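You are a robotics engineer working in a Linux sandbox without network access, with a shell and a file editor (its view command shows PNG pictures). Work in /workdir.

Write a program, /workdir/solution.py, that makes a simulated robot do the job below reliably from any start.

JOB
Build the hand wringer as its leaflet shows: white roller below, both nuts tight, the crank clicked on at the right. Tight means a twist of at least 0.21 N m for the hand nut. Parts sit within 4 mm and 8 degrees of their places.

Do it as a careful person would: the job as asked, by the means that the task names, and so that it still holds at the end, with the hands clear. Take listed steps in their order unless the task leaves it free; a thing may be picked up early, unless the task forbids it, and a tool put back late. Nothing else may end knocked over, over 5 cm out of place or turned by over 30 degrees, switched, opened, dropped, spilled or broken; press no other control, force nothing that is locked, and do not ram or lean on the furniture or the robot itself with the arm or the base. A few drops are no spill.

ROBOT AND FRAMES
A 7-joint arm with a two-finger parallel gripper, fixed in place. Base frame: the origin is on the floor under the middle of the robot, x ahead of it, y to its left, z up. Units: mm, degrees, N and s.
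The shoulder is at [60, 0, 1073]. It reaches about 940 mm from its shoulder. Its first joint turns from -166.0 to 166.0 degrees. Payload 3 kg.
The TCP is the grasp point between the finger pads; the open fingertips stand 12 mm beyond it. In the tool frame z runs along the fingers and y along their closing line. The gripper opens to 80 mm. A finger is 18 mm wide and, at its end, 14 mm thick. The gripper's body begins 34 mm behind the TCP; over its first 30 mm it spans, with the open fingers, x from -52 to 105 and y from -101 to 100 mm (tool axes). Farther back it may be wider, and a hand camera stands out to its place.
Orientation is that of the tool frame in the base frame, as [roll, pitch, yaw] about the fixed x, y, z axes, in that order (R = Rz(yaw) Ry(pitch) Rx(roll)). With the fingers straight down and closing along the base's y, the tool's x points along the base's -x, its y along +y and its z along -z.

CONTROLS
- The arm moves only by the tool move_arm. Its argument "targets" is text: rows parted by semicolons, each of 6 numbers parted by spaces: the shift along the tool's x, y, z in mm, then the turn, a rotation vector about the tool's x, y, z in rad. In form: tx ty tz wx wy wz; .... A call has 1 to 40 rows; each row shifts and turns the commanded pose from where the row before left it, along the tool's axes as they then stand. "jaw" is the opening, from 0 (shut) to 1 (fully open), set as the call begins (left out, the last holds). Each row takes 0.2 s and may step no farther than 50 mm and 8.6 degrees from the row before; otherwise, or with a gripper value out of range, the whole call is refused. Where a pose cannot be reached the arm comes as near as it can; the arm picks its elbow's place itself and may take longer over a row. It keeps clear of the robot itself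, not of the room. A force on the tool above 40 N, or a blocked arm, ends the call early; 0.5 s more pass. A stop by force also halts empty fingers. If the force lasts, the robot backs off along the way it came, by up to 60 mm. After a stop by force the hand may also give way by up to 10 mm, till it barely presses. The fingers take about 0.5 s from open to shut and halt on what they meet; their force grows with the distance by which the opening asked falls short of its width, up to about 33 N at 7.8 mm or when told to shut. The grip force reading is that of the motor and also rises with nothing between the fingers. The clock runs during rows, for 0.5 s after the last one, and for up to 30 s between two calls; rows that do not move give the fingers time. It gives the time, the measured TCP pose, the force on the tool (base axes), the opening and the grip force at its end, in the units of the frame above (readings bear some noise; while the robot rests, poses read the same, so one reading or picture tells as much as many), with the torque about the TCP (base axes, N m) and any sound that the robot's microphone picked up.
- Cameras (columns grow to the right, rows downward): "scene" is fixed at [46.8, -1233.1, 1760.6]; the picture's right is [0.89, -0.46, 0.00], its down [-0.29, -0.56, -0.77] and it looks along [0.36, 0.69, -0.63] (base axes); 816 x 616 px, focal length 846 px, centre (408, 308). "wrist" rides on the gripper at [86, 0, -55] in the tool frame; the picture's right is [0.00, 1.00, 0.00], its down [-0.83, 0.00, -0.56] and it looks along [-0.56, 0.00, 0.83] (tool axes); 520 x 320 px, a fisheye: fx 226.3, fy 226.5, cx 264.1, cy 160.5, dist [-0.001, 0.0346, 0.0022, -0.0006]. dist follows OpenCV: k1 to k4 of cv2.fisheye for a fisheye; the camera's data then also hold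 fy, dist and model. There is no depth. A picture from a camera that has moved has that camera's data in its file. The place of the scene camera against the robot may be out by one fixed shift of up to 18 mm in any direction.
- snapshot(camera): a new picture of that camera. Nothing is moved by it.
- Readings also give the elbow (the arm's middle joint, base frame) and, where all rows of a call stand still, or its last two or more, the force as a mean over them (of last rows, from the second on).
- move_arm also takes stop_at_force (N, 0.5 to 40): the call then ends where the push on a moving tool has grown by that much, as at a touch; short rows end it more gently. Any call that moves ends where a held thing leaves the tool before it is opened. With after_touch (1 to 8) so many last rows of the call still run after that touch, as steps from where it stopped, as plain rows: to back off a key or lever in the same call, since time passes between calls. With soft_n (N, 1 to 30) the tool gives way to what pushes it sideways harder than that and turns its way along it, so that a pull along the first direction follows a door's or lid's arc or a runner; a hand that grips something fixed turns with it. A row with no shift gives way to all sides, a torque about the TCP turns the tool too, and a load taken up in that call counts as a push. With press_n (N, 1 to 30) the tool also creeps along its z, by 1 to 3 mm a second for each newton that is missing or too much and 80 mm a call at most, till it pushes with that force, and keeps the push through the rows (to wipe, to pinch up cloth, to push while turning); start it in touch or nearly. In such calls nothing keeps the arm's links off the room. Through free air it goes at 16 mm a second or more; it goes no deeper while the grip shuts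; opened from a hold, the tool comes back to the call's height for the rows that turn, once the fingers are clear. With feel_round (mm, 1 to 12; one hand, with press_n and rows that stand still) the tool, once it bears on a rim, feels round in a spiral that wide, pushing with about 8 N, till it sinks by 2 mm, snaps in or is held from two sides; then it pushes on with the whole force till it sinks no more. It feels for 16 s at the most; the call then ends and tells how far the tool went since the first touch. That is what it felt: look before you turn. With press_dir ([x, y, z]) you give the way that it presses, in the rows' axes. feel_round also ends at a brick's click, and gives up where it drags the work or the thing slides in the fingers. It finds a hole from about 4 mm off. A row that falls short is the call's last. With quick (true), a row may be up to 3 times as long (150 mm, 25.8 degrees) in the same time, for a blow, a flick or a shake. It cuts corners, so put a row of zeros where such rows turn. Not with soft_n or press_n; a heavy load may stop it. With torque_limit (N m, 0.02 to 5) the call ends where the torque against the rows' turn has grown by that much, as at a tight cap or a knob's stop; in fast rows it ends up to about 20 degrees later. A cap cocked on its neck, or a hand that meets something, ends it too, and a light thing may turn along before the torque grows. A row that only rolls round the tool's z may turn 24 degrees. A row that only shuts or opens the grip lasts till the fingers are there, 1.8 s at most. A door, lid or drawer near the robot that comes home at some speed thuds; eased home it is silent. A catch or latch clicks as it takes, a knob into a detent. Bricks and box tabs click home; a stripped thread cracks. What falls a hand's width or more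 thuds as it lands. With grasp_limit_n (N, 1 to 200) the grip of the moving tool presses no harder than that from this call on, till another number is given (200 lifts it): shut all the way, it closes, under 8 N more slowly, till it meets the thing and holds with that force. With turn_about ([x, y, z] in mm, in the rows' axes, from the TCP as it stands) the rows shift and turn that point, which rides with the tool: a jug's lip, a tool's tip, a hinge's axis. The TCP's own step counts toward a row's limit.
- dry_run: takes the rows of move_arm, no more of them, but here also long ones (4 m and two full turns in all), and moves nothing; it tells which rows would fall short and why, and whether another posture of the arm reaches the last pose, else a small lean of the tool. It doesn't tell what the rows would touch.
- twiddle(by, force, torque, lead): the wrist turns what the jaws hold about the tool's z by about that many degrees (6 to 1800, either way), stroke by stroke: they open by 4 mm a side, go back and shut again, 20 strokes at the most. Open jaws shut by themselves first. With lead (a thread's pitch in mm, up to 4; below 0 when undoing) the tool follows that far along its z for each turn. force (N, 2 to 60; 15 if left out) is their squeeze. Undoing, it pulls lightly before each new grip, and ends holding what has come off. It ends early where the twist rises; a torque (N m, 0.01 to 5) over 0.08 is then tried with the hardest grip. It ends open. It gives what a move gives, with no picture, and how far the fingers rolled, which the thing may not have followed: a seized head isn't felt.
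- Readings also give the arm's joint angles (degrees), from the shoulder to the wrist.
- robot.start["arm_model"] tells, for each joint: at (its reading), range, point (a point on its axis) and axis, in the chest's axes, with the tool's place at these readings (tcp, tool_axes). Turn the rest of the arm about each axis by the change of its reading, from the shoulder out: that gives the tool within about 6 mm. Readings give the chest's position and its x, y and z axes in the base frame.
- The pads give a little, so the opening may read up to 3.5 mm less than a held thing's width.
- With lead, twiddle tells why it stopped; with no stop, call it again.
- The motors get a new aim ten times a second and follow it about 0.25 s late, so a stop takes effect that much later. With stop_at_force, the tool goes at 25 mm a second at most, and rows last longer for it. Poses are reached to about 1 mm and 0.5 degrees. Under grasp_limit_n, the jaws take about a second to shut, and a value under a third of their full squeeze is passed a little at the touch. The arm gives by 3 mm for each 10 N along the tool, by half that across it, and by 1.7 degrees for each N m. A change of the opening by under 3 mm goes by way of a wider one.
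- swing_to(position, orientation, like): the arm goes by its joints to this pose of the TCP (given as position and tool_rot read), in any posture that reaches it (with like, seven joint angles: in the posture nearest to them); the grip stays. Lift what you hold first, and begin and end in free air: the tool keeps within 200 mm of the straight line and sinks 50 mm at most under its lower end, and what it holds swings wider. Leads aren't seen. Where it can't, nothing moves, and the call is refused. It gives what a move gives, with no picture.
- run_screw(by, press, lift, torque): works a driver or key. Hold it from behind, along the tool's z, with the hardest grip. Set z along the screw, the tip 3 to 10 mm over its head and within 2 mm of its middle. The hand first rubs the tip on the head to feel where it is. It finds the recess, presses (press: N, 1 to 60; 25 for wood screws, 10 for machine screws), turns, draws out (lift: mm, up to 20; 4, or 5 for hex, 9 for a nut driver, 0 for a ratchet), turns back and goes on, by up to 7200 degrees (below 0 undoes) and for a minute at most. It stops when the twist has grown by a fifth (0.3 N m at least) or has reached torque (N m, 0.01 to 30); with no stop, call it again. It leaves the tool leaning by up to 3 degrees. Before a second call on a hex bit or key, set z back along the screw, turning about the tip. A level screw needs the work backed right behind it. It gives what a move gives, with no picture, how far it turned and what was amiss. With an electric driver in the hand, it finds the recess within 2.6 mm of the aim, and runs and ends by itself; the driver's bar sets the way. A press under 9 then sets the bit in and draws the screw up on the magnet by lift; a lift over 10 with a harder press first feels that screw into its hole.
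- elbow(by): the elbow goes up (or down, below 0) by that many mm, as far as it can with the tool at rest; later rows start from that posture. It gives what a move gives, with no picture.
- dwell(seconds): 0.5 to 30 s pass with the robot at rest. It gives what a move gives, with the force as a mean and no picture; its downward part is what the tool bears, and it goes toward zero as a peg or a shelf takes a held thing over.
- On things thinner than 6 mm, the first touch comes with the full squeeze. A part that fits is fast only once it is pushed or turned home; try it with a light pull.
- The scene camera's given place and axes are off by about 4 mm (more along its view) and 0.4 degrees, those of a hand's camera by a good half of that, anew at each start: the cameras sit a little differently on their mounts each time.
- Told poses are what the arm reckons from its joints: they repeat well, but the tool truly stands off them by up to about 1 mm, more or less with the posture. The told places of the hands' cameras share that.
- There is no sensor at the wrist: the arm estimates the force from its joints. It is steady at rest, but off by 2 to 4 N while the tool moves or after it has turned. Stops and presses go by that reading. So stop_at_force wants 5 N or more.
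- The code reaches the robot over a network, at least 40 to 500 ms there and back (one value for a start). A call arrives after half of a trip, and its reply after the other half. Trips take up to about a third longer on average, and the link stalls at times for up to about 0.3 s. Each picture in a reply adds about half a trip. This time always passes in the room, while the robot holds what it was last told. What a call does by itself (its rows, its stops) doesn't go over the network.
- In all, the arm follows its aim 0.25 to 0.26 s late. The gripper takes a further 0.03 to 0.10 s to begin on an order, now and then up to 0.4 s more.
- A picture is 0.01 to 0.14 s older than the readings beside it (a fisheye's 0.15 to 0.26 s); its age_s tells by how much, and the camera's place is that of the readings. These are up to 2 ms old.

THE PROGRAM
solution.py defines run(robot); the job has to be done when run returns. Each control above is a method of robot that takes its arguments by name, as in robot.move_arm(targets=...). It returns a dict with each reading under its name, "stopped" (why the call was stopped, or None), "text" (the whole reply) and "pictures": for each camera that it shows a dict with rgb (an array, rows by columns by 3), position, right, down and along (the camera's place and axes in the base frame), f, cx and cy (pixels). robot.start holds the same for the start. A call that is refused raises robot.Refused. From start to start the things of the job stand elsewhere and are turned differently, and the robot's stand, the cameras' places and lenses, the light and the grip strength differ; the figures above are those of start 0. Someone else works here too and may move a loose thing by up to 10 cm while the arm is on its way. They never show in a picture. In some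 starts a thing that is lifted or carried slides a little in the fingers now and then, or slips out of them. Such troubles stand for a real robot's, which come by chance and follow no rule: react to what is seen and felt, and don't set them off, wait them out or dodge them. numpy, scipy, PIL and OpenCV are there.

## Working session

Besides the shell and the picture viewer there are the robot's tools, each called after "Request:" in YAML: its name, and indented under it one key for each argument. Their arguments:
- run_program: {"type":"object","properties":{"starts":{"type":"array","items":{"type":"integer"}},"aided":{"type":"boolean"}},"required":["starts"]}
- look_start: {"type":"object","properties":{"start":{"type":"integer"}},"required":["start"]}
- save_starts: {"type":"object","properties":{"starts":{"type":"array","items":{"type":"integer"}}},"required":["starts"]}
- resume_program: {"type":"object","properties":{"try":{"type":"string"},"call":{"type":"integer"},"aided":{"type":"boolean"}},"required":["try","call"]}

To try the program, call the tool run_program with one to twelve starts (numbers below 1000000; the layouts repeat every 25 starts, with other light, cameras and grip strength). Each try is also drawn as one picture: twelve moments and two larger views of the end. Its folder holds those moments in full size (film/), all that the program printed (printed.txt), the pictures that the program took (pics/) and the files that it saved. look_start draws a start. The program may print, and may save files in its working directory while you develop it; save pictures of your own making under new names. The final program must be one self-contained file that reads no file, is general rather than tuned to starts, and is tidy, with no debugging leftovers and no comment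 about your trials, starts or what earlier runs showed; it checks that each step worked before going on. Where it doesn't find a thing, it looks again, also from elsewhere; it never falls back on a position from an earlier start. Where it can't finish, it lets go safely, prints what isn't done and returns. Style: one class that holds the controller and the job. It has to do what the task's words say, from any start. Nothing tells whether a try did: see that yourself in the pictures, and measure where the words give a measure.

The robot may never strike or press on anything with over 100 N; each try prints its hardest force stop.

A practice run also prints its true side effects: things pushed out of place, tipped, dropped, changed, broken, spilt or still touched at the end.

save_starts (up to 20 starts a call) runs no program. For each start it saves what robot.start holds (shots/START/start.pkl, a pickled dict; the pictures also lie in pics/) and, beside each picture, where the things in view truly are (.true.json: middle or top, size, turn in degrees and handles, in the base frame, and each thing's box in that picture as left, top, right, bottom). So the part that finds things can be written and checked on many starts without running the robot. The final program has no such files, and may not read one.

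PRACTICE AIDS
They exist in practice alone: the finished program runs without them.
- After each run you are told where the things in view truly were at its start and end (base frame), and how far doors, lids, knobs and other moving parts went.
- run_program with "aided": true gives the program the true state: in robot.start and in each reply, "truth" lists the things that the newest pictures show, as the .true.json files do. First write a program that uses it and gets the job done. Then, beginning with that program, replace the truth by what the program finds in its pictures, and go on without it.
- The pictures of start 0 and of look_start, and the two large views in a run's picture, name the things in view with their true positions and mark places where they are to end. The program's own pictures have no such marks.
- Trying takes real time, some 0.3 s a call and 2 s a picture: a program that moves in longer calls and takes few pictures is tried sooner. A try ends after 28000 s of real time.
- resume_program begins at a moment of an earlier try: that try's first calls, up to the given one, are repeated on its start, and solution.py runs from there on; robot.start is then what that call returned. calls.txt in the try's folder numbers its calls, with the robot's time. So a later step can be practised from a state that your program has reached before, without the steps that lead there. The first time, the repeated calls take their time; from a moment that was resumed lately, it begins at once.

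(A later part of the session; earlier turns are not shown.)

```bash
cd /workdir && cat src/d_vision.py src/d_search.py
```

```text
from b_parts import *  # BUILD


# ---------------------------------------------------------------- pictures

def camera_pose(picture):
    return twist(untwist(pose(picture["position"], np.column_stack([picture[k] for k in ("right", "down", "along")]))))


def hand_screen(width):
    """What the hand hides from its own camera."""
    half = width / 2
    finger = np.array([(half + 2, -7), (half + 5, -36), (half + 30, -36), (half + 30, -25), (half + 19, -7)])
    return hull([box(-23, 23, -107, 107, -60, -31.5)]
                + [box(-10.5, 10.5, s * (half - 0.7), s * (half + 17), -8, 13.5) for s in SIDES]
                + [prism((finger * (s, 1))[::s], -13, 13, axis=0) for s in SIDES])


def grain(image, faint):
    """The direction of the edges as cosine and sine of the double angle, fading for faint edges."""
    du, dv = (cv2.Sobel(image, -1, *order) / 8 for order in ((1, 0), (0, 1)))
    uu, uv, vv = (du * du).sum(2), (du * dv).sum(2), (dv * dv).sum(2)
    return np.dstack([uu - vv, 2 * uv]) / (uu + vv + faint ** 2)[..., None]


def make_view(picture, eye, tool=None, width=80.0):
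    """A picture made ready for use: linear light, colour tones and edges."""
    rgb = picture["rgb"].astype(np.float32)
    smooth = cv2.GaussianBlur(rgb, (0, 0), 0.8)
    red, green, blue = np.log(smooth + 8).transpose(2, 0, 1)
    return Record(eye=eye, tool=tool, width=width, focal=np.array([picture["f"], picture.get("fy", picture["f"])]),
                  rgb=picture["rgb"],  # DEV
                  centre=np.array([picture["cx"], picture["cy"]]) - 0.5, size=np.array(rgb.shape[1::-1]),
                  fisheye=picture["dist"] if picture.get("model") == "fisheye" else None,
                  screens=[] if tool is None else [(hand_screen(width), tool)],
                  light=cv2.GaussianBlur((rgb / 255) ** 2.2, (0, 0), 0.6),
                  tones=np.dstack([green, red - green + 0.6 * (blue - green), blue - green]),
                  wood=np.array([np.median(green), 0.0, -0.25]), masks={}, grain=grain(np.log(smooth + 25), 0.04),
                  coarse_grain=grain(cv2.GaussianBlur(np.log(smooth + 25), (0, 0), 1.5), 0.025))


def project(view, points):
    q = (points - view.eye[:3, 3]) @ view.eye[:3, :3]
    if view.fisheye is None:
        return view.centre + view.focal * q[..., :2] / np.maximum(q[..., 2:], 1)
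    r = np.hypot(q[..., 0], q[..., 1]) + 1e-9
    t = np.arctan2(r, q[..., 2])
    return view.centre + view.focal * q[..., :2] * (t * np.polyval([*view.fisheye[::-1], 1], t * t) / r)[..., None]


def sample(image, pixels, how=cv2.INTER_LINEAR):
    pixels = np.asarray(pixels, np.float32)
    values = cv2.remap(image, pixels.reshape(-1, pixels.shape[-2], 2), None, how)
    return values.reshape(pixels.shape[:-1] + image.shape[2:])


def in_sight(view, points, screens=()):
    """Which points are in the picture and hidden neither by the hand nor by the screens (solid, pose)."""
    pixels = project(view, points)
    seen = ((pixels > 3) & (pixels < view.size - 4)).all(1)
    if view.fisheye is not None:
        seen &= np.linalg.norm(pixels - view.centre, axis=1) < view.size[0] / 2 - 8
    for body, T in (*view.screens, *screens):
        back = inv(T)
        eye, local = apply(back, view.eye[:3, 3]), apply(back, points[seen])
        seen[seen] = ~blocked(body, eye, local, 1 - 1.5 / np.linalg.norm(local - eye, axis=1))
    return seen


def balance(view, board):
    """Takes the wood of the board as the measure of the picture's colours."""
    points = apply(board, np.mgrid[-430:431:10, -155:156:10, 0:1].reshape(3, -1).T)
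    points = points[in_sight(view, points)]
    if len(points) > 30:
        tones = sample(view.tones, project(view, points))
        tones = tones[np.abs(tones[:, 1] - view.wood[1]) < 0.15]
        if len(tones) > 20:
            view.wood = np.median(tones[tones[:, 2] < np.percentile(tones[:, 2], 25) + 0.12], axis=0)
            view.masks.clear()
    return view


def coloured(view, colour):
    """How well each pixel has the colour, from 0 to 1."""
    if colour not in view.masks:
        low, high = (np.transpose(colour) + view.wood).astype(np.float32)
        within = np.minimum(view.tones - low, high - view.tones) / np.float32([0.3, 0.03, 0.06])
        view.masks[colour] = np.clip(within + 0.5, 0, 1).prod(2)
    return view.masks[colour]


# ---------------------------------------------------------------- fitting a model's edges

def outline(body, T, view, screens=()):
    """The model's visible edge points: their places, pixels, normals in the picture, and which are on a contour."""
    eye = apply(inv(T), view.eye[:3, 3])
    toward = eye - body.points
    front1, front2 = (toward * body.n1).sum(1) > 0, (toward * body.n2).sum(1) > 0
    i = np.flatnonzero(np.where(body.smooth, front1 != front2, front1 | front2))
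    i = i[~blocked(body, eye, body.points[i], 1 - 0.5 / np.linalg.norm(toward[i], axis=1))]
    i = i[in_sight(view, apply(T, body.points[i]), screens)]
    points = apply(T, body.points[i])
    pixels = project(view, points)
    along = project(view, points + 0.1 * body.tangents[i] @ T[:3, :3].T) - pixels
    return Record(points=points, pixels=pixels, normals=unit(along[:, ::-1] * (1, -1)),
                  lengths=10 * np.linalg.norm(along, axis=1) * body.lengths[i],
                  contour=(front1 != front2)[i] | body.rim[i])


def slopes(view, points):
    """Pixels per mm along each axis: points x 3 x 2."""
    return (project(view, points[:, None] + 0.1 * np.eye(3)) - project(view, points)[:, None]) * 10


def edge_offsets(body, T, view, reach, screens=()):
    """Looks for the picture's edge within reach pixels of each edge point.
    Rows: the point, the offset's gradient, the offset and its weight."""
    line = outline(body, T, view, screens)
    if len(line.points) < 3:
        return np.zeros((0, 8))
    steps = np.arange(-reach - 1, reach + 1.01, 0.5)
    across = line.pixels[:, None] + steps[:, None] * line.normals[:, None]
    aside = (line.normals[:, ::-1] * (1, -1))[:, None]
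    profile = np.maximum(sum(sample(view.light, across + k * aside, cv2.INTER_CUBIC) for k in (-1, 0, 1)) / 3, 0)
    rise, contrast = (np.linalg.norm(p[:, 2:] - p[:, :-2], axis=2) for p in (profile, 255 * profile ** (1 / 2.2)))
    before, here, after, steps = rise[:, :-2], rise[:, 1:-1], rise[:, 2:], steps[2:-2]
    contrast = contrast[:, 1:-1] * ((here >= before) & (here > after))
    best = np.arange(len(here)), (contrast / (contrast + 25) * np.exp(-0.5 * (steps / (0.7 * reach)) ** 2)).argmax(1)
    offsets = (steps + np.clip(0.25 * (before - after) / np.minimum(before - 2 * here + after, -1e-6), -1, 1))[best]
    weights = contrast[best] ** 2 / (contrast[best] ** 2 + 8 ** 2) * np.minimum(line.lengths, 3) / 2
    return np.c_[line.points, (slopes(view, line.points) * line.normals[:, None]).sum(2), offsets, weights]


def levers(rows, about):
    """How the offsets change with a shift and a turn of the points, in the axes of a pose."""
    gradient = rows[:, 3:6]
    return np.c_[gradient @ about[:3, :3], np.cross(rows[:, :3] - about[:3, 3], gradient) @ about[:3, :3]]


def robust_step(J, rows, reach, spread, sofar):
    """Least squares that lets stray edges go. spread is how far each unknown may be from where it began."""
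    step, offsets = np.zeros(len(spread)), rows[:, 6]
    for width in (0.6, 0.6, 0.4, 0.25, 0.25, 0.25):
        weights = 0.3 * rows[:, 7] / (1 + ((offsets - J @ step) / (width * reach)) ** 2) ** 2
        step = np.linalg.solve((J.T * weights) @ J + np.diag(spread ** -2), J.T @ (weights * offsets) - sofar / spread ** 2)
    return step


def fit(body, T, views, spread, reaches=(4, 3, 2, 1.5), screens=(), about=None):
    """Moves a model onto the edges in the views. spread: mm and degrees, in the axes of the pose `about`."""
    about = pose(apply(T, body.corners.mean(0))) if about is None else about
    spread, moves = np.r_[spread[:3], np.radians(spread[3:])], np.zeros(6)
    within = inv(about) @ T
    for reach in reaches:
        pivot = about @ twist(moves)
        rows = np.concatenate([edge_offsets(body, pivot @ within, view, reach, screens) for view in views])
        moves += robust_step(levers(rows, pose(pivot[:3, 3], about[:3, :3])), rows, reach, spread, moves)
    return about @ twist(moves) @ within


def calibrate(frame, mount, views, reaches):
    """Fits the frame and the camera's place on the hand together, with the finger pads as known marks."""
    spread, moves = np.array([20, 20, 20, 0.002, 0.002, 0.2, 2, 2, 3, 0.005, 0.005, 0.005]), np.zeros(12)
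    half = views[0].width / 2
    pads = solid([box(-8.7, 8.7, s * (half + 1), s * (half + 9.5), -5, 9.55) for s in SIDES], spacing=1.0)
    for reach in reaches:
        all_rows, J = [], []
        for view in views:
            view.eye = view.tool @ mount @ twist(moves[6:])
            rows = edge_offsets(FRAME.body, frame @ twist(moves[:6]), view, reach)
            marks = edge_offsets(pads, view.tool, Record(**{**vars(view), "screens": []}), reach)
            x, y, z = apply(inv(view.tool), marks[:, :3]).T
            marks = marks[(np.abs(y) > half + 2) & ((x < 8.6) | (z > -4.9)) & (reach < 5)]
            marks[:, 7] *= 2 / len(views)
            all_rows += [rows, marks]
            J += [np.c_[levers(rows, frame), -levers(rows, view.eye)], np.c_[0 * marks[:, :6], -levers(marks, view.eye)]]
        moves += robust_step(np.concatenate(J), np.concatenate(all_rows), reach, spread, moves)
    return frame @ twist(moves[:6]), mount @ twist(moves[6:])


def likeness(sort, T, views, shifts=np.zeros((1, 3)), screens=(), rough=False):
    """How well the views show such a part at the pose (about 0 to 1), for each of several small shifts of it."""
    total, count = np.zeros(len(shifts)), 30.0
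    for view in views:
        line = outline(sort.sketch if rough else sort.body, T, view, screens)
        core = apply(T, sort.core[:20] if rough else sort.core)
        core = core[in_sight(view, core, screens)]
        if len(line.points) < 6 or len(core) < 3:
            continue
        shifted = lambda points: project(view, points) + np.tensordot(shifts, slopes(view, points), (1, 1))
        u, v = line.normals.T
        close = np.linalg.norm(view.eye[:3, 3] - core[0]) < 0.9 * view.focal[0]
        agree = (sample(view.coarse_grain if rough and close else view.grain, shifted(line.points)) * np.c_[u * u - v * v, 2 * u * v]).sum(2)
        weights = line.lengths * np.where(line.contour, 1.0, 0.4)
        colour = sample(coloured(view, sort.colour), shifted(core)).mean(1)
        total += (np.maximum(agree, 0) ** (2 if rough else 3) @ weights) * np.minimum(0.3 + colour, 1)
        count += weights.sum()
    return total / count


def sharpness(sort, T, views, screens=()):
    """The share of the model's edges that the views show within a pixel of their place."""
    rows = np.concatenate([edge_offsets(sort.body, T, view, 2, screens) for view in views])
    return rows[:, 7] @ np.exp(-0.5 * (rows[:, 6] / 0.7) ** 2) / (rows[:, 7].sum() + 10)
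from d_vision import *  # BUILD


# ---------------------------------------------------------------- finding things

CELL = 2.5
PLAN = np.dstack(np.meshgrid(np.arange(-640, 640, CELL), np.arange(-225, 290, CELL)))


def silhouette(view, body, T):
    mask = np.zeros(view.size[::-1], np.uint8)
    for piece in body.pieces:
        pixels = np.clip(project(view, apply(T, piece.corners)), -4000, 4000)
        cv2.fillConvexPoly(mask, cv2.convexHull((pixels * 8).astype(np.int32)), 1, shift=3)
    return mask


def green_patch(view):
    green = coloured(view, GREEN) > 0.5
    labels = ndimage.label(ndimage.binary_dilation(ndimage.binary_opening(green), iterations=2))[0]
    sizes = np.bincount(labels[green], minlength=2)
    return (green & (labels == sizes[1:].argmax() + 1)).astype(np.uint8)


def find_frame(views):
    """A rough pose of the frame from its green outline, and how well that matches (0 to 1)."""
    shown = [(view, patch) for view in views for patch in [green_patch(view)] if patch.sum() > 500]
    if not shown:
        return None, 0.0

    def match(T):
        masks = [(silhouette(view, FRAME.body, T), patch) for view, patch in shown]
        return np.mean([cv2.countNonZero(a & b) / cv2.countNonZero(a | b) for a, b in masks])

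    def blot(mask):
        moments = cv2.moments(mask)
        return moments["m00"] + 1, np.array([moments["m10"], moments["m01"]]) / (moments["m00"] + 1)

    guesses = []
    for (view, patch), yaw in itertools.product(shown, range(0, 180, 15)):
        area, centre = blot(patch)
        pixel, distance = centre.copy(), 190 * view.focal[0] / np.sqrt(area)
        for _ in range(4):
            at = apply(view.eye, distance * unit(np.r_[(pixel - view.centre) / view.focal, 1]))
            T = pose(at - 30 * EZ) @ turn(EZ, yaw)
            its_area, its_centre = blot(silhouette(view, FRAME.body, T))
            pixel, distance = pixel + centre - its_centre, distance * np.sqrt(its_area / area)
        guesses.append(T)
    best = max(guesses, key=match)
    ways = aimed(best[:3, 3] - shown[0][0].eye[:3, 3], shown[0][0].eye[:3, 0])[:3, :3].T * [[1], [1], [3]]
    for step in np.repeat([16, 8, 4, 2, 1], 6):
        best = max([best] + [T for s in SIDES for T in (best @ turn(EZ, s * step / 2),
                                                         *(pose(s * step * way) @ best for way in ways))], key=match)
    return best, match(best)


def find_card(frame, views):
    """The pose of the leaflet that stands behind the frame, or None."""
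    shifts = np.mgrid[-15:16:3, -15:16:3, 0:1].reshape(3, -1).T @ frame[:3, :3].T
    guesses = []
    for x, y, yaw in itertools.product(range(-120, 151, 30), range(100, 191, 30), range(-14, 15, 2)):
        T = frame @ shift(x, y, -7) @ turn(EZ, yaw) @ turn(EX, -30)
        scores = likeness(CARD, T, views, shifts, rough=True)
        guesses.append((scores.max(), pose(shifts[scores.argmax()]) @ T))
    T = fit(CARD.body, max(guesses, key=lambda guess: guess[0])[1], views, (10, 10, 3, 2, 2, 3), (8, 6, 4, 3, 2, 1.5))
    return T if rating(CARD, T, views) > 0.4 else None


def ground(points):
    """The height of the table, the board or the frame's deck under points (board's axes)."""
    x, y = np.abs(points[..., 0]), points[..., 1]
    return BOARD_THICK * (((x < 440) & (np.abs(y) < 165)) - 1.0) + DECK * ((x < 145) & (np.abs(y + BOARD_AT[1, 3]) < 65))


def overhead(sort, board, views):
    """The sort's colour, the edges and their strength as seen from straight above, at the height of such a part."""
    long = sort.size[0] > 150
    level = ndimage.gaussian_filter(ground(PLAN), 20 if long else 3) + (min(sort.size[2], 23) if long else sort.spot[2])
    points = apply(board, np.dstack([PLAN, level]))
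    total, weights = 0.0, 0.1
    for view in views:
        pixels = project(view, points)
        colour = coloured(view, sort.colour)
        if sort.colour in (GREEN, BLACK):
            colour = colour * (1 - cv2.dilate(green_patch(view) & cv2.dilate(
                silhouette(view, FRAME.body, board @ inv(BOARD_AT)), np.ones((15, 15))), np.ones((5, 5))))
        few = points[::3, ::3]
        seen = cv2.erode(in_sight(view, few.reshape(-1, 3)).reshape(few.shape[:2]).astype(np.float32), np.ones((3, 3)))
        weight = cv2.resize(seen * (300 / np.linalg.norm(few - view.eye[:3, 3], axis=2).clip(250)) ** 5, level.shape[::-1])
        flat = sample(view.tones, pixels) * np.float32([1, 1, 2])
        total += weight[..., None] * np.dstack([sample(colour, pixels), grain(flat, 0.05),
                                                np.linalg.norm(sample(view.grain, pixels), axis=2)])
        weights += weight[..., None]
    return (total / weights).astype(np.float32).transpose(2, 0, 1)


def likely_places(sort, board, views, count, near=None):
    """Where such parts may be, best first: x and y on the board and, for long parts, their heading."""
    colour, along, oblique, busy = overhead(sort, board, views)
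    if sort.size[0] > 150:
        half = sort.size[:2] / 2 if sort.size[1] > 50 else np.array([105.0, 20.0])
        grid = np.dstack(np.meshgrid(*[np.arange(-64, 65) * CELL] * 2))
        scores = []
        for yaw in np.radians(np.arange(0, 180, 3)):
            out = np.abs(grid @ [[np.cos(yaw), -np.sin(yaw)], [np.sin(yaw), np.cos(yaw)]]) - half
            rim = np.exp(-0.5 * (out.max(2) / 3) ** 2) * np.where(out[..., 0] > out[..., 1], 2, -1)
            face, halo = out.max(2) < 0, np.abs(out.max(2) - 12) < 8
            spread = lambda image, kernel: cv2.filter2D(image, -1, np.float32(kernel), borderType=cv2.BORDER_CONSTANT)
            edges = spread(np.float32(along * np.cos(2 * yaw) + oblique * np.sin(2 * yaw)), rim / np.abs(rim).sum())
            scores.append((edges + 0.1).clip(0) * spread(colour, face / face.sum() - 0.3 * halo / halo.sum()))
        score, yaws = np.max(scores, 0), 3.0 * np.argmax(scores, 0)
    else:
        blur = lambda image, mm: cv2.GaussianBlur(image, (0, 0), mm / CELL)
        score, yaws = (blur(colour, 0.3 * sort.size[1]) - 0.9 * blur(colour, 0.8 * sort.size[1])) * blur(busy, 15), None
    peaks = (score == ndimage.maximum_filter(score, 11)) & (score > 0.008)
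    if near is not None:
        peaks &= np.linalg.norm(PLAN - apply(inv(board), near[0])[:2], axis=2) < near[1]
    cells = sorted(map(tuple, np.argwhere(peaks)), key=lambda cell: -score[cell])[:count]
    return [(PLAN[cell], None if yaws is None else yaws[cell]) for cell in cells if score[cell] > 0.1 * score[cells[0]]]


def stances(sort, place, yaw):
    """The ways a part may lie at a place, flat or tipped over the board's edge: pose (board's axes) and oddness."""
    beyond = np.abs(place) - (440, 165)
    outward = np.eye(3)[beyond.argmax()] * np.sign(place[beyond.argmax()])
    if yaw is not None:
        beyond += np.abs([np.cos(np.radians(yaw)), np.sin(np.radians(yaw))]) * 20
    alike, known = np.array(sort.alike)[:, :3, :3], np.zeros((1, 3, 3))
    for (odd, rest), spin in itertools.product(enumerate(sort.rests), range(0, 360, 15) if yaw is None else (yaw, yaw + 180)):
        flat = turn(EZ, spin) @ rest
        if np.einsum("nij,ij->n", known, flat[:3, :3]).max() > 2.99:
            continue
        known = np.concatenate([known, flat[:3, :3] @ alike])
        tip = np.degrees(np.arcsin(min(0.55, BOARD_THICK / np.ptp(apply(flat, sort.body.corners) @ outward))))
        for share in (0, 1, 1.6) if -14 < beyond.max() < sort.size.max() / 2 + 8 else (0,):
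            T = turn(np.cross(EZ, outward), share * tip) @ flat
            T = pose(np.r_[place, 0] - apply(T, sort.spot)) @ T
            points = apply(T, sort.sketch.points)
            under = ground(points) if share else ground(np.r_[place, 0] + np.outer((-8, 8), outward))
            for lift in [(under - points[:, 2]).max()] if share else np.unique(under) - points[:, 2].min():
                yield shift(z=lift) @ T, bool(share), min(odd, 2) + 0.5 * bool(share)


def best_views(views, point, screens, count=3):
    views = [view for view in views if in_sight(view, point[None], screens)[0]]
    return sorted(views, key=lambda view: np.linalg.norm(view.eye[:3, 3] - point))[:count]


def recognise(sort, board, views, place, yaw, screens=()):
    """The best reading of a place as a part of this sort."""
    views = best_views(views, apply(board, np.r_[place, ground(place) + 15]), screens)
    best = Record(kind=sort, pose=None, score=0.0, tipped=False)
    if not views:
        return best
    step = np.linalg.norm(views[0].eye[:3, 3] - apply(board, np.r_[place, 15])).clip(220) / 150
    shifts = np.mgrid[-12:12.1:step, -12:12.1:step, 0:1].reshape(3, -1).T
    guesses = []
    for T, tipped, odd in stances(sort, place, yaw):
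        scores = likeness(sort, board @ T, views, shifts, screens, rough=True) * 0.96 ** odd
        guesses.append((scores.max(), pose(shifts[scores.argmax()]) @ board @ T, tipped, odd))
    for _, T, tipped, odd in sorted(guesses, key=lambda guess: -guess[0])[:6]:
        spread = (5, 5, 4, 10, 10, 15) if tipped else (5, 5, 3 if yaw is not None else 1.5, 0.3, 0.3, 15)
        T = fit(sort.body, T, views, spread, (3, 2, 1.5) if yaw is None else (7, 5, 3, 2, 1.5), screens)
        score = rating(sort, T, views, screens) * 0.96 ** odd
        if score > best.score:
            best = Record(kind=sort, pose=T, score=score, tipped=tipped)
    return best


def rating(sort, T, views, screens=()):
    return likeness(sort, T, views, screens=screens)[0] * sharpness(sort, T, views, screens)
```

```bash
cd /workdir && cat src/e_motion.py src/f_find.py
```

```text
from d_search import *  # BUILD


HOVER = 45.0


class Trouble(Exception):
    """A step did not go as planned."""


class Lost(Trouble):
    """The held part has fallen."""


class Wringer:
    """The controller and the job."""

    def __init__(self, robot):
        self.robot = robot
        self.arm = read_arm(robot.start)
        self.note(robot.start)
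        self.aim = self.tool
        self.told_mount = inv(self.tool) @ camera_pose(robot.start["pictures"]["wrist"])
        self.mount = self.told_mount.copy()
        self.frame = self.board = self.card = self.wood = self.held = None
        self.loose, self.built, self.last_seen = [], {}, {}

    # ------------------------------------------------------------ moving

    def note(self, reply):
        self.reply = reply
        self.tool = pose(reply["position"], Rotation.from_euler("xyz", reply["tool_rot"], degrees=True).as_matrix())
        self.joints, self.force = np.array(reply["joint angles"]), np.array(reply["contact_force"])
        self.width = reply["width"]
        return reply["stopped"]

    def move(self, *targets, speed=150.0, rest=0, opening=None, **options):
        """Straight lines through the poses, then rows of rest. Gives the reason for a stop, if any."""
        rows, here = [], self.aim
        for target in targets:
            distance, degrees = gap(here, target)
            count = int(max(distance / (0.2 * speed), degrees / 7.5)) + 1
            path = [between(here, target, k / count) for k in range(count + 1)]
            rows += [untwist(inv(a) @ b) for a, b in zip(path, path[1:])]
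            here = target
        rows += [np.zeros(6)] * rest
        if opening is not None:
            options["jaw"] = float(np.clip(opening / 80, 0, 1))
        for first in range(0, len(rows), 40):
            text = "; ".join(" ".join(f"{value:.5f}" for value in row) for row in rows[first:first + 40])
            if self.note(self.robot.move_arm(targets=text, **options)):
                break
        self.settle(here)
        return self.reply["stopped"]

    def settle(self, aim):
        """Keeps track of the commanded pose, and notices when the held part is gone."""
        distance, degrees = gap(aim, self.tool)
        self.aim = aim if distance < 1.3 and degrees < 0.7 and not self.reply["stopped"] else self.tool
        if self.held and self.width < self.held.width - 5:
            self.held = None
            raise Lost("a part slipped out of the fingers")

    def parts(self, without=None):
        return [part for part in self.loose + list(self.built.values()) if part is not without]

    def obstacles(self, without=None, floor=True):
        column = moved(pose(self.arm.points[1]), [crate(-100, 100, -100, 100, -400, 100)])
        return np.concatenate([column, moved(self.board, BOARD.crates[0 if floor else 2:]), moved(self.frame, FRAME.crates),
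                               moved(self.frame, [BEHIND]) if self.card is None else moved(self.card, CARD.crates)]
                              + [moved(part.pose, part.kind.crates) for part in self.parts(without)])

    def clearance(self, tools, opening, load=None, without=None, joints=None, floor=True):
        """Room round the hand at each tool pose. load is what it holds, as crates in the tool frame."""
        own = hand_crates(opening) if load is None else np.concatenate([hand_crates(opening), load])
        movers = moved(np.reshape(tools, (-1, 4, 4)), own)
        if joints is not None:
            movers = np.concatenate([movers, forearm_crates(*forward(self.arm, joints)[1:])], 1)
        fixed = self.obstacles(without, floor)
        return np.concatenate([separation(movers[k:k + 100], fixed) for k in range(0, len(movers), 100)])

    def load(self):
        return moved(self.held.in_hand, self.held.kind.crates) if self.held else None

    def way_out(self, tool, joints):
        """The nearest pose, straight up or straight back from this one, with room to swing; and its posture."""
        best = (-np.inf, tool, joints)
        for way in (EZ, -tool[:3, 2]):
            tools = np.array([pose(length * way) @ tool for length in range(0, 280, 10)])
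            path, miss = solve(self.arm, tools, joints, 25)
            room = self.clearance(tools, self.width, self.load(), joints=path)
            room[(miss > 1) | (leeway(self.arm, path) < 1)] = -1
            k = np.argmax(np.minimum(room, 18))
            if k == 0 and room[0] >= 18:
                return tool, joints
            worth = min(room[1:k + 1].min(initial=room[k]), 4) + 0.1 * min(room[k], 18) - 0.01 * k
            if worth > best[0]:
                best = worth, tools[k], path[k]
        return best[1:]

    def route(self, goal):
        """Postures that lead to the goal posture, no higher than it takes to pass clear of everything."""
        ends = np.array([self.joints, goal])
        tools = forward(self.arm, ends)[0]
        best = None
        for height in self.board[2, 3] + np.array([-100, 90, 130, 180, 230, 270, 310, 350, 400]):
            raised = tools.copy()
            raised[:, 2, 3] = np.maximum(tools[:, 2, 3], height)
            middle = solve(self.arm, raised, ends, 25, spare=4)[0]
            stops = [ends[0], *middle[tools[:, 2, 3] < height - 5], ends[1]]
            path = np.concatenate([np.linspace(a, b, int(np.abs((b - a) * [1, 1, 1, 1, .4, .4, .3]).max() / 1.5) + 3)
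                                   for a, b in zip(stops, stops[1:])])
            along = forward(self.arm, path)[0]
            room = self.clearance(along, self.width, self.load(), joints=path)
            away = np.linalg.norm(along[:, None, :3, 3] - tools[:, :3, 3], axis=2)
            spare = (room - np.minimum(25, (room[[0, -1]] - 3 + 0.06 * away).min(1))).min()
            if best is None or spare > best[0] + 0.5:
                best = spare, stops[1:], room.min() - min(room[0], room[-1], 10)
            if spare >= 0:
                return stops[1:]
        if best[2] < -1:
            raise Trouble("there is no clear way for the arm")
        return best[1]

    def travel(self, target, goal=None):
        """Goes to a pose: straight out of and into tight places, and by the joints through the free air between."""
        if goal is None:
            (goal,), (room,) = postures(self.arm, target)
            if room < 0:
                raise Trouble("a pose is out of reach")
        out = self.way_out(self.aim, self.joints)[0]
        if gap(out, self.aim)[0] > 1 and self.move(out, speed=120):
            raise Trouble(f"the arm met something ({self.reply['stopped']})")
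        gate, goal = self.way_out(target, goal)
        stops = self.route(goal)
        for stop in stops:
            start = self.joints
            legs = int(np.abs((stop - start) * [1, 1, 1, 1, .5, .5, .2]).max() / 50) + 1
            for k in range(1, legs + 1):
                joints = start + (stop - start) * k / legs
                self.swing(gate if stop is stops[-1] and k == legs else forward(self.arm, joints)[0][0], joints)
        if gap(gate, target)[0] > 1 and self.move(target, speed=100):
            raise Trouble(f"the arm met something ({self.reply['stopped']})")

    def swing(self, target, joints):
        angles = Rotation.from_matrix(target[:3, :3]).as_euler("xyz", degrees=True)
        before = self.joints  # DEV
        try:
            stopped = self.note(self.robot.swing_to(position=target[:3, 3].tolist(), orientation=angles.tolist(),
                                                    like=joints.tolist()))
            self.settle(target)
        except self.robot.Refused:
            stopped = self.move(target)
        if np.abs(self.joints - joints).max() > 8: LOG("   POSTURE from", before, "wanted", joints, "got", self.joints)  # DEV
        if stopped or gap(self.tool, target)[0] > 12:
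            raise Trouble(f"the arm did not get there ({stopped})")

    # ------------------------------------------------------------ looking

    def look(self):
        """A picture of the hand camera, once the arm has come to rest."""
        time.sleep(0.35)
        picture = self.robot.snapshot(camera="wrist")["pictures"]["wrist"]
        self.tool = camera_pose(picture) @ inv(self.told_mount)
        view = make_view(picture, self.tool @ self.mount, self.tool, self.width)
        view.index = KEEP(picture, view)  # DEV
        if self.wood is not None:
            view.wood[1:] = self.wood[1:]
            balance(view, self.board).wood[1:] = self.wood[1:]
        return view

    def look_at(self, point, distance, facing=None, unlike=None, lean=0.0):
        """Takes a picture of a point from that far. facing is the wanted heading of the view, unlike one to avoid;
        lean tips the camera toward looking straight down."""
        outward = unit((point - self.arm.points[1]) * [1, 1, 0])
        spot = apply(self.mount, distance * unit([0, -0.1, 1]))
        tools, cost = [], []
        for yaw, tilt, pitch in itertools.product(range(0, 360, 15), (0, -12, 12, 24, 36), {lean, lean / 2, 0.0}):
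            T = turn(np.cross(outward, EZ), tilt) @ turn(EZ, yaw) @ aimed(-EZ, -EX) @ turn(EY, pitch)
            tools.append(pose(point - apply(T, spot)) @ T)
            off = lambda other: abs((yaw - other + 180) % 360 - 180)
            cost.append(abs(tilt) + abs(pitch - lean) + (0 if facing is None else off(facing))
                        + (0 if unlike is None else 2 * max(0, 80 - off(unlike))))
        tools, cost = np.array(tools), np.array(cost)
        joints, room = postures(self.arm, tools)
        good = np.flatnonzero(room > 4)
        if len(good):
            good = good[self.clearance(tools[good], self.width, self.load(), joints=joints[good]) > 18]
        if not len(good):
            if distance > 500:
                raise Trouble("a place cannot be looked at")
            return self.look_at(point, distance + 50, facing, unlike, lean)
        cost += 0.08 * np.abs(joints - self.joints).max(1) + np.maximum(0, 20 - room)
        best = good[cost[good].argmin()]
        self.travel(tools[best], joints[best])
        return self.look()

    def screens(self, near, without=None):
        """The solids that may hide something at this point."""
        things = [(FRAME.body, self.frame)] + [
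            (part.kind.body, part.pose) for part in self.parts(without)
            if np.linalg.norm(part.pose[:3, 3] - near) < 70 + part.kind.size[0] / 2]
        return things + ([(self.held.kind.body, self.tool @ self.held.in_hand)] if self.held else [])

    def find_workplace(self):
        """Finds the frame, first roughly, then by its edges, which also tells how the hand camera sits."""
        scene = self.robot.start["pictures"]["scene"]
        views = [make_view(scene, camera_pose(scene))]
        home, shoulder = self.tool, pose(self.arm.points[1])
        for sweep in (0, 40, -40, 80, -80, None):
            frame, match = find_frame(views[-1:])
            if match > 0.55:
                self.place_frame(shift(z=30) @ frame)
                views.append(self.look_at(self.frame[:3, 3], 430, heading(self.frame[:3, 1]), lean=20))
                frame, match = find_frame(views[-2:])
                if match > 0.6:
                    break
            if sweep is None:
                raise Trouble("the frame is nowhere to be seen")
            target = shoulder @ turn(EZ, sweep - heading(home[:3, 3] - shoulder[:3, 3])) @ inv(shoulder) @ shift(z=100) @ home
            self.swing(target @ turn(EY, 30), postures(self.arm, target @ turn(EY, 30))[0][0])
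            views.append(self.look())
        self.place_frame(frame)
        self.place_frame(fit(FRAME.body, self.frame, views[-1:], (10, 10, 10, 0.01, 0.01, 5), (8, 6, 4, 3, 2)))
        LOG("rough frame", frame, match, self.frame)  # DEV
        ahead, views = heading(self.frame[:3, 1]), views[-1:]
        for s, side, lean in ((-1, 75, 0), (-1, -75, 0), (1, -75, 24), (1, 75, 0)):
            views.append(self.look_at(apply(self.frame, (s * POST_X, 0, 150)), 175, ahead + side, lean=lean))
        frame, self.mount = calibrate(self.frame, self.told_mount, views, (12, 10, 8, 6, 4, 3, 2, 1.5))
        self.place_frame(frame)
        for view in views:
            view.eye = view.tool @ self.mount
        self.wood = balance(views[0], self.board).wood
        LOG("frame", self.frame, "mount", inv(self.told_mount) @ self.mount, sharpness(FRAME, self.frame, views), self.wood)  # DEV
        if sharpness(FRAME, self.frame, views) < 0.45:
            raise Trouble("the frame does not look as it should")
        self.card = find_card(self.frame, [balance(view, self.board) for view in views])
        LOG("card", None if self.card is None else inv(self.frame) @ self.card)  # DEV
        return views[0]

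    def place_frame(self, frame):
        away = np.dot(frame[:3, 1], frame[:3, 3] - self.arm.points[1]) > 0
        self.frame = frame if away else frame @ turn(EZ, 180)
        self.board = self.frame @ BOARD_AT

    def missing(self, sort):
        known = self.parts() + ([self.held] if self.held else [])
        return sum(step.kind is sort for step in LEAFLET) - sum(part.kind is sort for part in known)

    def collect(self, sort, views, near=None):
        """Adds the parts of a sort that the views show and that are not known yet."""
        def free(point, others):
            return not others or separation(moved(pose(point), [[crate(-1, 1, -1, 1, -1, 1)]]), np.concatenate(
                [moved(part.pose, part.kind.crates) for part in others]))[0] > 0

        found, wanted = [], self.missing(sort)
        for place, yaw in likely_places(sort, self.board, views, 6 if sort.size[0] > 150 else 20, near) if wanted else ():
            point = apply(self.board, np.r_[place, ground(place) + 8])
            if free(point, self.parts()):
                found.append(recognise(sort, self.board, views, place, yaw, self.screens(point)))
                if yaw is None and sum(part.score > 0.3 for part in found) > wanted:
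                    break
        LOG("collect", sort.name, wanted, np.array([part.score for part in found]))  # DEV
        for part in sorted(found, key=lambda part: -part.score):
            if self.missing(sort) and part.score > 0.2 and free(apply(part.pose, sort.spot), self.parts()):
                self.loose.append(part)
                SEEN("found", part, best_views(views, part.pose[:3, 3], (), 2))  # DEV

    def survey(self, views=(), twist_by=0):
        """Looks the whole board over for the loose parts."""
        views = list(views)
        for x, y, side in ((330, 5, 30), (400, -15, -40), (0, -85, 0), (-300, -95, 40), (-400, -35, -30), (-340, 115, 0)):
            views.append(self.look_at(apply(self.board, (x, y, 10)), 270, heading(self.board[:3, 1]) + side + twist_by, lean=24))
        self.board = fit(BOARD.body, self.board, views, (2, 2, 0.01, 0.01, 0.01, 0.5))
        self.loose = []
        for sort in (BLUE_ROLLER, WHITE_ROLLER, PAN, BUFFER, CRANK, BLOCK, PAD, NUT, BEAM):
            self.collect(sort, views)

    def refit(self, part, views):
        """A new reading of a lying part, starting from where it was."""
        spread = (4, 4, 2, 4, 4, 8) if part.tipped else (4, 4, 0.7, 0.3, 0.3, 8)
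        screens = self.screens(part.pose[:3, 3], part)
        T = fit(part.kind.body, part.pose, views, spread, (5, 3, 2, 1.5), screens)
        return Record(kind=part.kind, pose=T, tipped=part.tipped, score=rating(part.kind, T, views, screens))

    def review(self, view, point):
        """Checks the loose parts round a point against a new view, and looks for those that are no longer there."""
        for part in list(self.loose):
            core = apply(part.pose, part.kind.core)
            shown = in_sight(view, core, self.screens(part.pose[:3, 3], part)).mean()
            if np.linalg.norm(core - point, axis=1).min() > 120 or shown < (0.5 if part.kind.size[0] > 150 else 0.8):
                continue
            now = self.refit(part, [view])
            if now.score < 0.16:
                SEEN("gone", now, [view])  # DEV
                self.forget(part)
                self.collect(part.kind, [view], (part.pose[:3, 3], 160))
            elif gap(now.pose, part.pose)[0] > 4:
                SEEN("shifted", now, [view])  # DEV
                part.pose = now.pose

    def forget(self, part):
        self.loose = [other for other in self.loose if other is not part]
        self.last_seen[part.kind.name] = part.pose[:3, 3]

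    def lying(self, sort):
        """The loose parts of a sort. If none is known, looks where one was last seen and then everywhere."""
        for attempt in range(4):
            parts = [part for part in self.loose if part.kind is sort]
            if parts:
                return parts
            if sort.name in self.last_seen:
                self.look_round(sort, self.last_seen.pop(sort.name))
            elif attempt < 3:
                self.survey(twist_by=(-60, 60, 110)[attempt])
        raise Trouble(f"no {sort.name} is to be found")

    def look_round(self, sort, point):
        point = np.r_[point[:2], self.board[2, 3]]
        first = self.look_at(point, 290, lean=24)
        self.collect(sort, [first, self.look_at(point, 290, unlike=heading(-first.tool[:3, 0]), lean=12)])
```

```bash
cd /workdir && cat src/g_grip.py src/h_build.py
```

```text
    # ------------------------------------------------------------ gripping

    def strain(self, tools, before, opening, without, load=None):
        """The cost of going straight from the poses `before` to the tool poses; infinite where it cannot be done."""
        cost = np.full(len(tools), np.inf)
        floor = separation(moved(tools, hand_crates(opening)), moved(self.board, BOARD.crates[:2]))
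        i = np.flatnonzero(floor > 0.4)
        if len(i):
            joints, spare = postures(self.arm, tools[i])
            i, joints, spare = i[spare > 3], joints[spare > 3], spare[spare > 3]
        if len(i):
            earlier, miss = solve(self.arm, before[i], joints)
            spare = np.minimum(spare, np.where(miss < 0.5, leeway(self.arm, earlier), 0))
            room = np.min([self.clearance(T, opening, without=without, joints=q, floor=False)
                           for T, q in ((tools[i], joints), ((tools[i] + before[i]) / 2, None), (before[i], earlier))], 0)
            cost[i] = np.where((spare > 3) & (room > 0.8), 5 * np.maximum(0, 7 - room) + 1.5 * np.maximum(0, 15 - spare)
                               + np.maximum(0, 15 - joints[:, 5]).clip(0, 30), np.inf)
        return cost

    def ways_to_grip(self, part, fitting):
        """Grips on a lying part, raised till the fingers clear the ground. Some come at it askew: closing squares it."""
        skews = [(UPRIGHT, 0)] + [(turn(EX, a), 2.5 * abs(a)) for a in (-8, 8, -16, 16)]
        skews += [(turn(EZ, a), 1.5 * abs(a)) for a in (-10, 10, -20, 20) if part.kind in (BLOCK, PAD, NUT)]
        options = []
        for grip in part.kind.grips:
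            square = part.pose @ grip.tool
            if square[2, 2] < -0.45 and abs(square[2, 1]) < 0.62 and (grip.fitting or not fitting):
                options += [Record(tool=square @ skew, skew=skew, width=grip.width, opening=min(80, grip.width + play),
                                   cost=grip.cost + extra + 12 * (play < 10)) for skew, extra in skews for play in (18, 8)]
        tips = np.array(list(itertools.product((-9, 9), (-14, -0.01, 0.01, 14), (12,))))
        pad, crates, usable = np.mgrid[-6:7:4, 0:1, -4:11:1.5].reshape(3, -1).T, part.kind.crates, []
        for option in options:
            sweep = np.concatenate([tips + np.sign(tips) * (0, width / 2, 0) for width in (option.width, option.opening)])
            sweep = apply(inv(self.board) @ option.tool, sweep)
            lift = max(0.0, (ground(sweep) + 1.3 - sweep[:, 2]).max())
            option.tool = option.tool @ pose(lift * option.tool[2, :3] * (1, 0, 1) / (1 - option.tool[2, 1] ** 2))
            within = inv(part.pose) @ option.tool
            touches = apply(within, pad + np.outer(SIDES, EY)[:, None] * (option.width / 2 - 2.5))
            local = np.einsum("sncj,cjk->snck", touches[:, :, None] - crates[:, :, 3], crates[:, :, :3])
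            bearing = (np.abs(local) < crates[:, :, 4]).all(3).any(2).mean(1).min()
            if lift < 9 and bearing > 0.22:
                option.hold = within @ option.skew.T
                option.cost += lift + 100 * max(0, 0.5 - bearing) + slant(option.tool)
                usable.append(option)
        return sorted(usable, key=lambda option: option.cost)

    def choose_grip(self, part, options, ends, back):
        """The best grip that both takes the part where it lies and leaves it at one of the ends (pose, cost).
        back: the shift from an end to where the last straight stretch begins."""
        extra = np.array([cost for _, cost in ends for _ in part.kind.alike])
        ends = np.array([end @ same for end, _ in ends for same in part.kind.alike])
        best, known = Record(cost=np.inf), {}
        for first in range(0, len(options) if len(ends) else 0, 50):
            batch = [option for option in options[first:first + 50] if option.cost < best.cost - 10]
            fresh = [option for option in batch if not hasattr(option, "strain")]
            for opening in {option.opening for option in fresh}:
                some = [option for option in fresh if option.opening == opening]
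                tools = np.array([option.tool for option in some])
                for option, strain in zip(some, self.strain(tools, tools @ shift(z=-HOVER), opening, part)):
                    option.strain = strain
            for option in sorted(batch, key=lambda option: option.cost + option.strain):
                tools = ends @ option.hold
                costs = option.cost + option.strain + extra + slant(tools)
                tried = [e for e in np.argsort(costs) if costs[e] < best.cost - 5]
                keys = {e: (option.width, *np.round(tools[e, :3] * (50, 50, 50, 1) + 0.01).ravel()) for e in tried}
                new = dict(itertools.islice({key: tools[e] for e, key in keys.items() if key not in known}.items(), 150))
                if new:
                    poses = np.array(list(new.values()))
                    known.update(zip(new, self.strain(poses, pose(back) @ poses, option.width + 8, part)))
                for e, key in keys.items():
                    if costs[e] + known.get(key, np.inf) < best.cost:
                        best = Record(**{**vars(option), "cost": costs[e] + known[key], "end": ends[e], "seat": None})
        return best if best.cost < np.inf else None

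    def plan_direct(self, part, step):
        seat, rolls = self.frame @ step.seat, range(-60, 61, 20) if part.kind is CRANK else (0,)
        ends = [(seat @ shift(z=step.slack) @ turn(EZ, roll), 0.5 * abs(roll)) for roll in rolls]
        plan = self.choose_grip(part, self.ways_to_grip(part, True), ends, seat[:3, 2] * (step.entry - step.slack + 12))
        if plan:
            plan.seat = inv(self.frame) @ pose(-step.slack * seat[:3, 2]) @ plan.end
        return plan

    def plan_aside(self, part):
        """Takes a part to a free place on the board, standing it up if that can be done."""
        sort, options, fixed = part.kind, self.ways_to_grip(part, False), self.obstacles(part, floor=False)
        spots = np.array([self.board @ shift(*spot) for spot in np.mgrid[-400:401:40, -120:121:40].reshape(2, -1).T])
        room = separation(moved(spots, [crate(-1, 1, -1, 1, 0, 150)]), fixed, 80)
        room += 0.5 * separation(moved(spots, [crate(-1, 1, -1, 1, 0, 150)]), moved(self.frame, FRAME.crates), 150)
        reach = np.linalg.norm((spots[:, :3, 3] - self.arm.points[1])[:, :2], axis=1)
        spots = spots[np.argsort(0.25 * np.abs(reach - 560) + 0.04 * np.linalg.norm(spots[:, :3, 3] - part.pose[:3, 3], axis=1) - room)]
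        leans = [(UPRIGHT, 0)]
        if abs(part.pose[2, 2]) < 0.6 or part.pose[2, 2] < 0 and sort is not BUFFER:
            leans += [(turn(axis, a), abs(a)) for axis in (EX, EY) for a in (-20, -10, 10, 20)]
        for rest, some in itertools.product(sort.rests, (spots[:2], spots[2:8], spots[8:24:2])):
            ends = []
            for spot, yaw, (lean, cost) in itertools.product(some, range(0, 360, 30), leans):
                T = turn(EZ, yaw) @ lean @ rest
                ends.append((spot @ shift(z=-apply(T, sort.body.corners)[:, 2].min()) @ T, cost))
            space = separation(moved(np.array([end for end, _ in ends]), sort.crates), fixed)
            plan = self.choose_grip(part, options, [(end, cost + 30 - free) for (end, cost), free in zip(ends, space) if free > 12], 40 * EZ)
            if plan:
                return plan
        return None

    def plan(self, part, step):
        """How to take a part: straight to its seat if one good grip can do that, otherwise to a handy place first."""
        direct = self.plan_direct(part, step) if step else None
        aside = None if direct and direct.cost < step.easy else self.plan_aside(part)
        if direct and (not aside or getattr(part, "handy", False) or direct.cost < aside.cost + step.easy - 15):
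            return direct
        if not aside:
            raise Trouble(f"the {part.kind.name} cannot be gripped where it lies")
        return aside

    def grip_pose(self, part, plan):
        return part.pose @ plan.hold @ plan.skew

    def close_in(self, step):
        """Brings the open hand over a part of the wanted sort, seen closely from two sides."""
        for _ in range(6):
            seat = apply(self.frame, step.seat[:3, 3])
            part = min(self.lying(step.kind), key=lambda p: np.linalg.norm(p.pose[:3, 3] - seat) - 400 * abs(p.pose[2, 2]))
            middle, plan = apply(part.pose, part.kind.middle), self.plan(part, step)
            still_there = lambda: any(part is other for other in self.loose)
            if self.width < 78:
                self.move(rest=1, opening=80)
            distance = 150 + 0.3 * part.kind.size[0]
            views = [self.look_at(middle, distance, unlike=heading(-plan.tool[:3, 0]), lean=12)]
            self.review(views[0], middle)
            for _ in range(3):
                if not still_there():
                    break
                if gap(plan.tool, self.grip_pose(part, plan))[0] > 3:
                    plan = self.plan(part, step)
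                self.move(rest=1, opening=plan.opening)
                self.travel(plan.tool @ shift(z=-HOVER))
                views.append(self.look())
                self.review(views[-1], middle)
                if not still_there():
                    break
                self.read_anew(part, views)
                distance, degrees = gap(plan.tool, self.grip_pose(part, plan))
                LOG("plan", plan.cost, "grip", plan.hold, "skew", plan.skew, "open", plan.opening, "direct", plan.seat is not None, "change", distance, degrees)  # DEV
                if distance < 4 and degrees < 6:
                    return part, plan
                plan = self.plan(part, step)
        raise Trouble(f"the {step.kind.name} does not stay where it is seen")

    def read_anew(self, part, views):
        """Takes the better of two readings: the old pose refitted, or a fresh search of the place."""
        on_board = inv(self.board) @ part.pose
        kept = self.refit(part, views)
        fresh = recognise(part.kind, self.board, views, apply(on_board, part.kind.spot)[:2],
                          heading(on_board[:3, 0]) if part.kind.size[0] > 150 else None, self.screens(part.pose[:3, 3], part))
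        SEEN("kept", kept, views)  # DEV
        if fresh.score > 1.1 * kept.score:
            fresh.pose = min((fresh.pose @ same for same in part.kind.alike), key=lambda T: gap(T, part.pose)[1])
            SEEN("fresh", fresh, views)  # DEV
            kept = fresh
        vars(part).update(vars(kept))

    def pick_up(self, part, plan):
        target = self.grip_pose(part, plan)
        if self.move(target, stop_at_force=10, speed=50) and gap(self.tool, target)[0] > 3:
            self.move(self.tool @ shift(z=-HOVER))
            raise Trouble(f"the fingers met something on their way to the {part.kind.name}")
        self.move(rest=3, opening=0)
        if not -4.5 < self.width - plan.width < 1.5:
            self.move(rest=2, opening=plan.opening)
            self.move(self.aim @ shift(z=-HOVER))
            raise Trouble(f"the fingers did not close square on the {part.kind.name}")
        x, _, z, _, pitch, _ = untwist(plan.skew @ inv(self.tool) @ target @ plan.skew.T)
        self.forget(part)
        self.held = Record(kind=part.kind, width=self.width, in_hand=twist([x, 0, z, 0, pitch, 0]) @ inv(plan.hold))
        self.move(shift(z=35) @ self.aim @ shift(z=-10), speed=100)
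        self.check_hold(self.look())

    def check_hold(self, view):
        """Reads from a view how the held part sits between the fingers."""
        held, sort = self.held, self.held.kind
        T = fit(sort.body, self.tool @ held.in_hand, [view], (2, 0.2, 1, 0.3, 3, 0.3), (5, 3, 2, 1.5), about=self.tool)
        held.score = rating(sort, T, [view])
        SEEN("held", held, [view], T)  # DEV
        LOG("   slide", inv(self.tool) @ T @ inv(held.in_hand))  # DEV
        held.in_hand = inv(self.tool) @ T

    def let_go(self, play=10.0, away=None):
        """Opens the fingers and draws the hand back. Gives the part where it was left."""
        held, self.held = self.held, None
        part = Record(kind=held.kind, pose=self.tool @ held.in_hand, score=0.3, tipped=False)
        self.move(rest=3, opening=held.width + play)
        self.move(self.aim @ shift(z=-HOVER) if away is None else pose(away) @ self.aim, speed=120)
        return part

    def set_down(self, place):
        self.travel(shift(z=40) @ place @ inv(self.held.in_hand))
        self.check_hold(self.look())
        tool = place @ inv(self.held.in_hand)
        self.move(shift(z=8) @ tool)
        self.move(shift(z=-0.5) @ tool, stop_at_force=7, speed=15)
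        part = self.let_go(16)
        self.last_seen[part.kind.name] = part.pose[:3, 3]
        self.collect(part.kind, [self.look_at(part.pose[:3, 3], 170, lean=12)], (part.pose[:3, 3], 50))

    def fetch(self, step):
        """Ends with a part for the step in the hand. Gives its seat, turned to suit the grip."""
        for _ in range(4):
            part, plan = self.close_in(step)
            self.pick_up(part, plan)
            if plan.seat is not None:
                return plan.seat
            self.set_down(plan.end)
        raise Trouble(f"the {step.kind.name} does not come to lie the right way")

    # ------------------------------------------------------------ building

    def over(self, step, seat, height):
        """The tool pose that has the held part this far above its seat."""
        return self.frame @ pose(height * step.seat[:3, 2]) @ seat @ inv(self.held.in_hand)

    def offset(self, step, seat):
        """Where the held part is, in the axes of its seat."""
        middle = self.held.kind.middle
        return (apply(inv(self.frame) @ self.tool @ self.held.in_hand, middle) - apply(seat, middle)) @ step.seat[:3, :3]

    def check_frame(self, view):
        screens = self.screens(self.tool[:3, 3])[1:] + [(part.kind.body, part.pose) for part in self.built.values()]
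        frame = fit(FRAME.body, self.frame, [view], (1.5, 1.5, 0.5, 0.02, 0.02, 0.2), (4, 3, 2, 1.5), screens, self.frame)
        SEEN("frame", Record(kind=FRAME, pose=frame, score=sharpness(FRAME, frame, [view], screens)), [view])  # DEV
        for part in self.built.values():
            part.pose = frame @ inv(self.frame) @ part.pose
        self.frame = frame

    def line_up(self, step, seat):
        self.travel(self.over(step, seat, step.entry + 12))
        view = self.look()
        self.check_hold(view)
        self.check_frame(view)
        self.move(self.over(step, seat, step.entry + 10), self.over(step, seat, step.entry + 4), speed=50)

    def lower_in(self, step, seat):
        self.line_up(step, seat)
        MARK("lined")  # DEV
        stopped = self.move(self.over(step, seat, step.slack - 1), stop_at_force=7, speed=15)
        LOG("offset", self.offset(step, seat))  # DEV
        if stopped and self.offset(step, seat)[2] > step.slack + 2:
            self.move(rest=10, press_n=8, feel_round=3, press_dir=(-(self.frame @ step.seat)[:3, 2] @ self.tool[:3, :3]).round(3).tolist())
            LOG("offset", self.offset(step, seat))  # DEV
        part = self.let_go(away=EZ * (step.entry - step.slack + 30))
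        part.pose = self.frame @ step.seat
        self.built[step.name] = part
        view = self.look()
        SEEN("built", part, [view])  # DEV
        TRUTH(step.kind.name.split()[-1])  # DEV

    def screw_on(self, step, seat):
        self.line_up(step, seat)
        MARK("lined")  # DEV
        self.move(self.over(step, seat, 0), stop_at_force=6, speed=10)
        LOG("offset", self.offset(step, seat))  # DEV
        self.move(rest=10, press_n=8, feel_round=2)
        LOG("offset", self.offset(step, seat))  # DEV
        self.look()
        TRUTH("nut", "beam")  # DEV
        held, self.held = self.held, None
        for _ in range(5):
            self.note(self.robot.twiddle(by=1080, lead=1.25, torque=0.3))
            self.settle(self.tool)
            self.look()
            TRUTH("nut", "beam")  # DEV
            if self.reply["stopped"]:
                break
        self.move(shift(z=50) @ self.aim)
        self.built[step.name] = Record(kind=NUT, pose=self.frame @ step.seat)

    def click_on(self, step, seat):
        self.line_up(step, seat)
        MARK("lined")  # DEV
        along = (-(self.frame @ step.seat)[:3, 2] @ self.tool[:3, :3]).round(3).tolist()
        self.move(self.over(step, seat, -3), stop_at_force=6, speed=10)
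        LOG("offset", self.offset(step, seat))  # DEV
        self.move(rest=10, press_n=12, feel_round=3, press_dir=along)
        LOG("offset", self.offset(step, seat))  # DEV
        self.look()
        TRUTH("crank", "drive")  # DEV
        self.let_go()
        self.look()
        TRUTH("crank", "drive")  # DEV

    def work(self):
        if self.wood is None:
            self.survey([self.find_workplace()])
        for step in LEAFLET:
            if step.name not in self.built:
                MARK(step.name)  # DEV
                {"hand nut": self.screw_on, "crank": self.click_on}.get(step.kind.name, self.lower_in)(step, self.fetch(step))
        MARK("end")  # DEV
```

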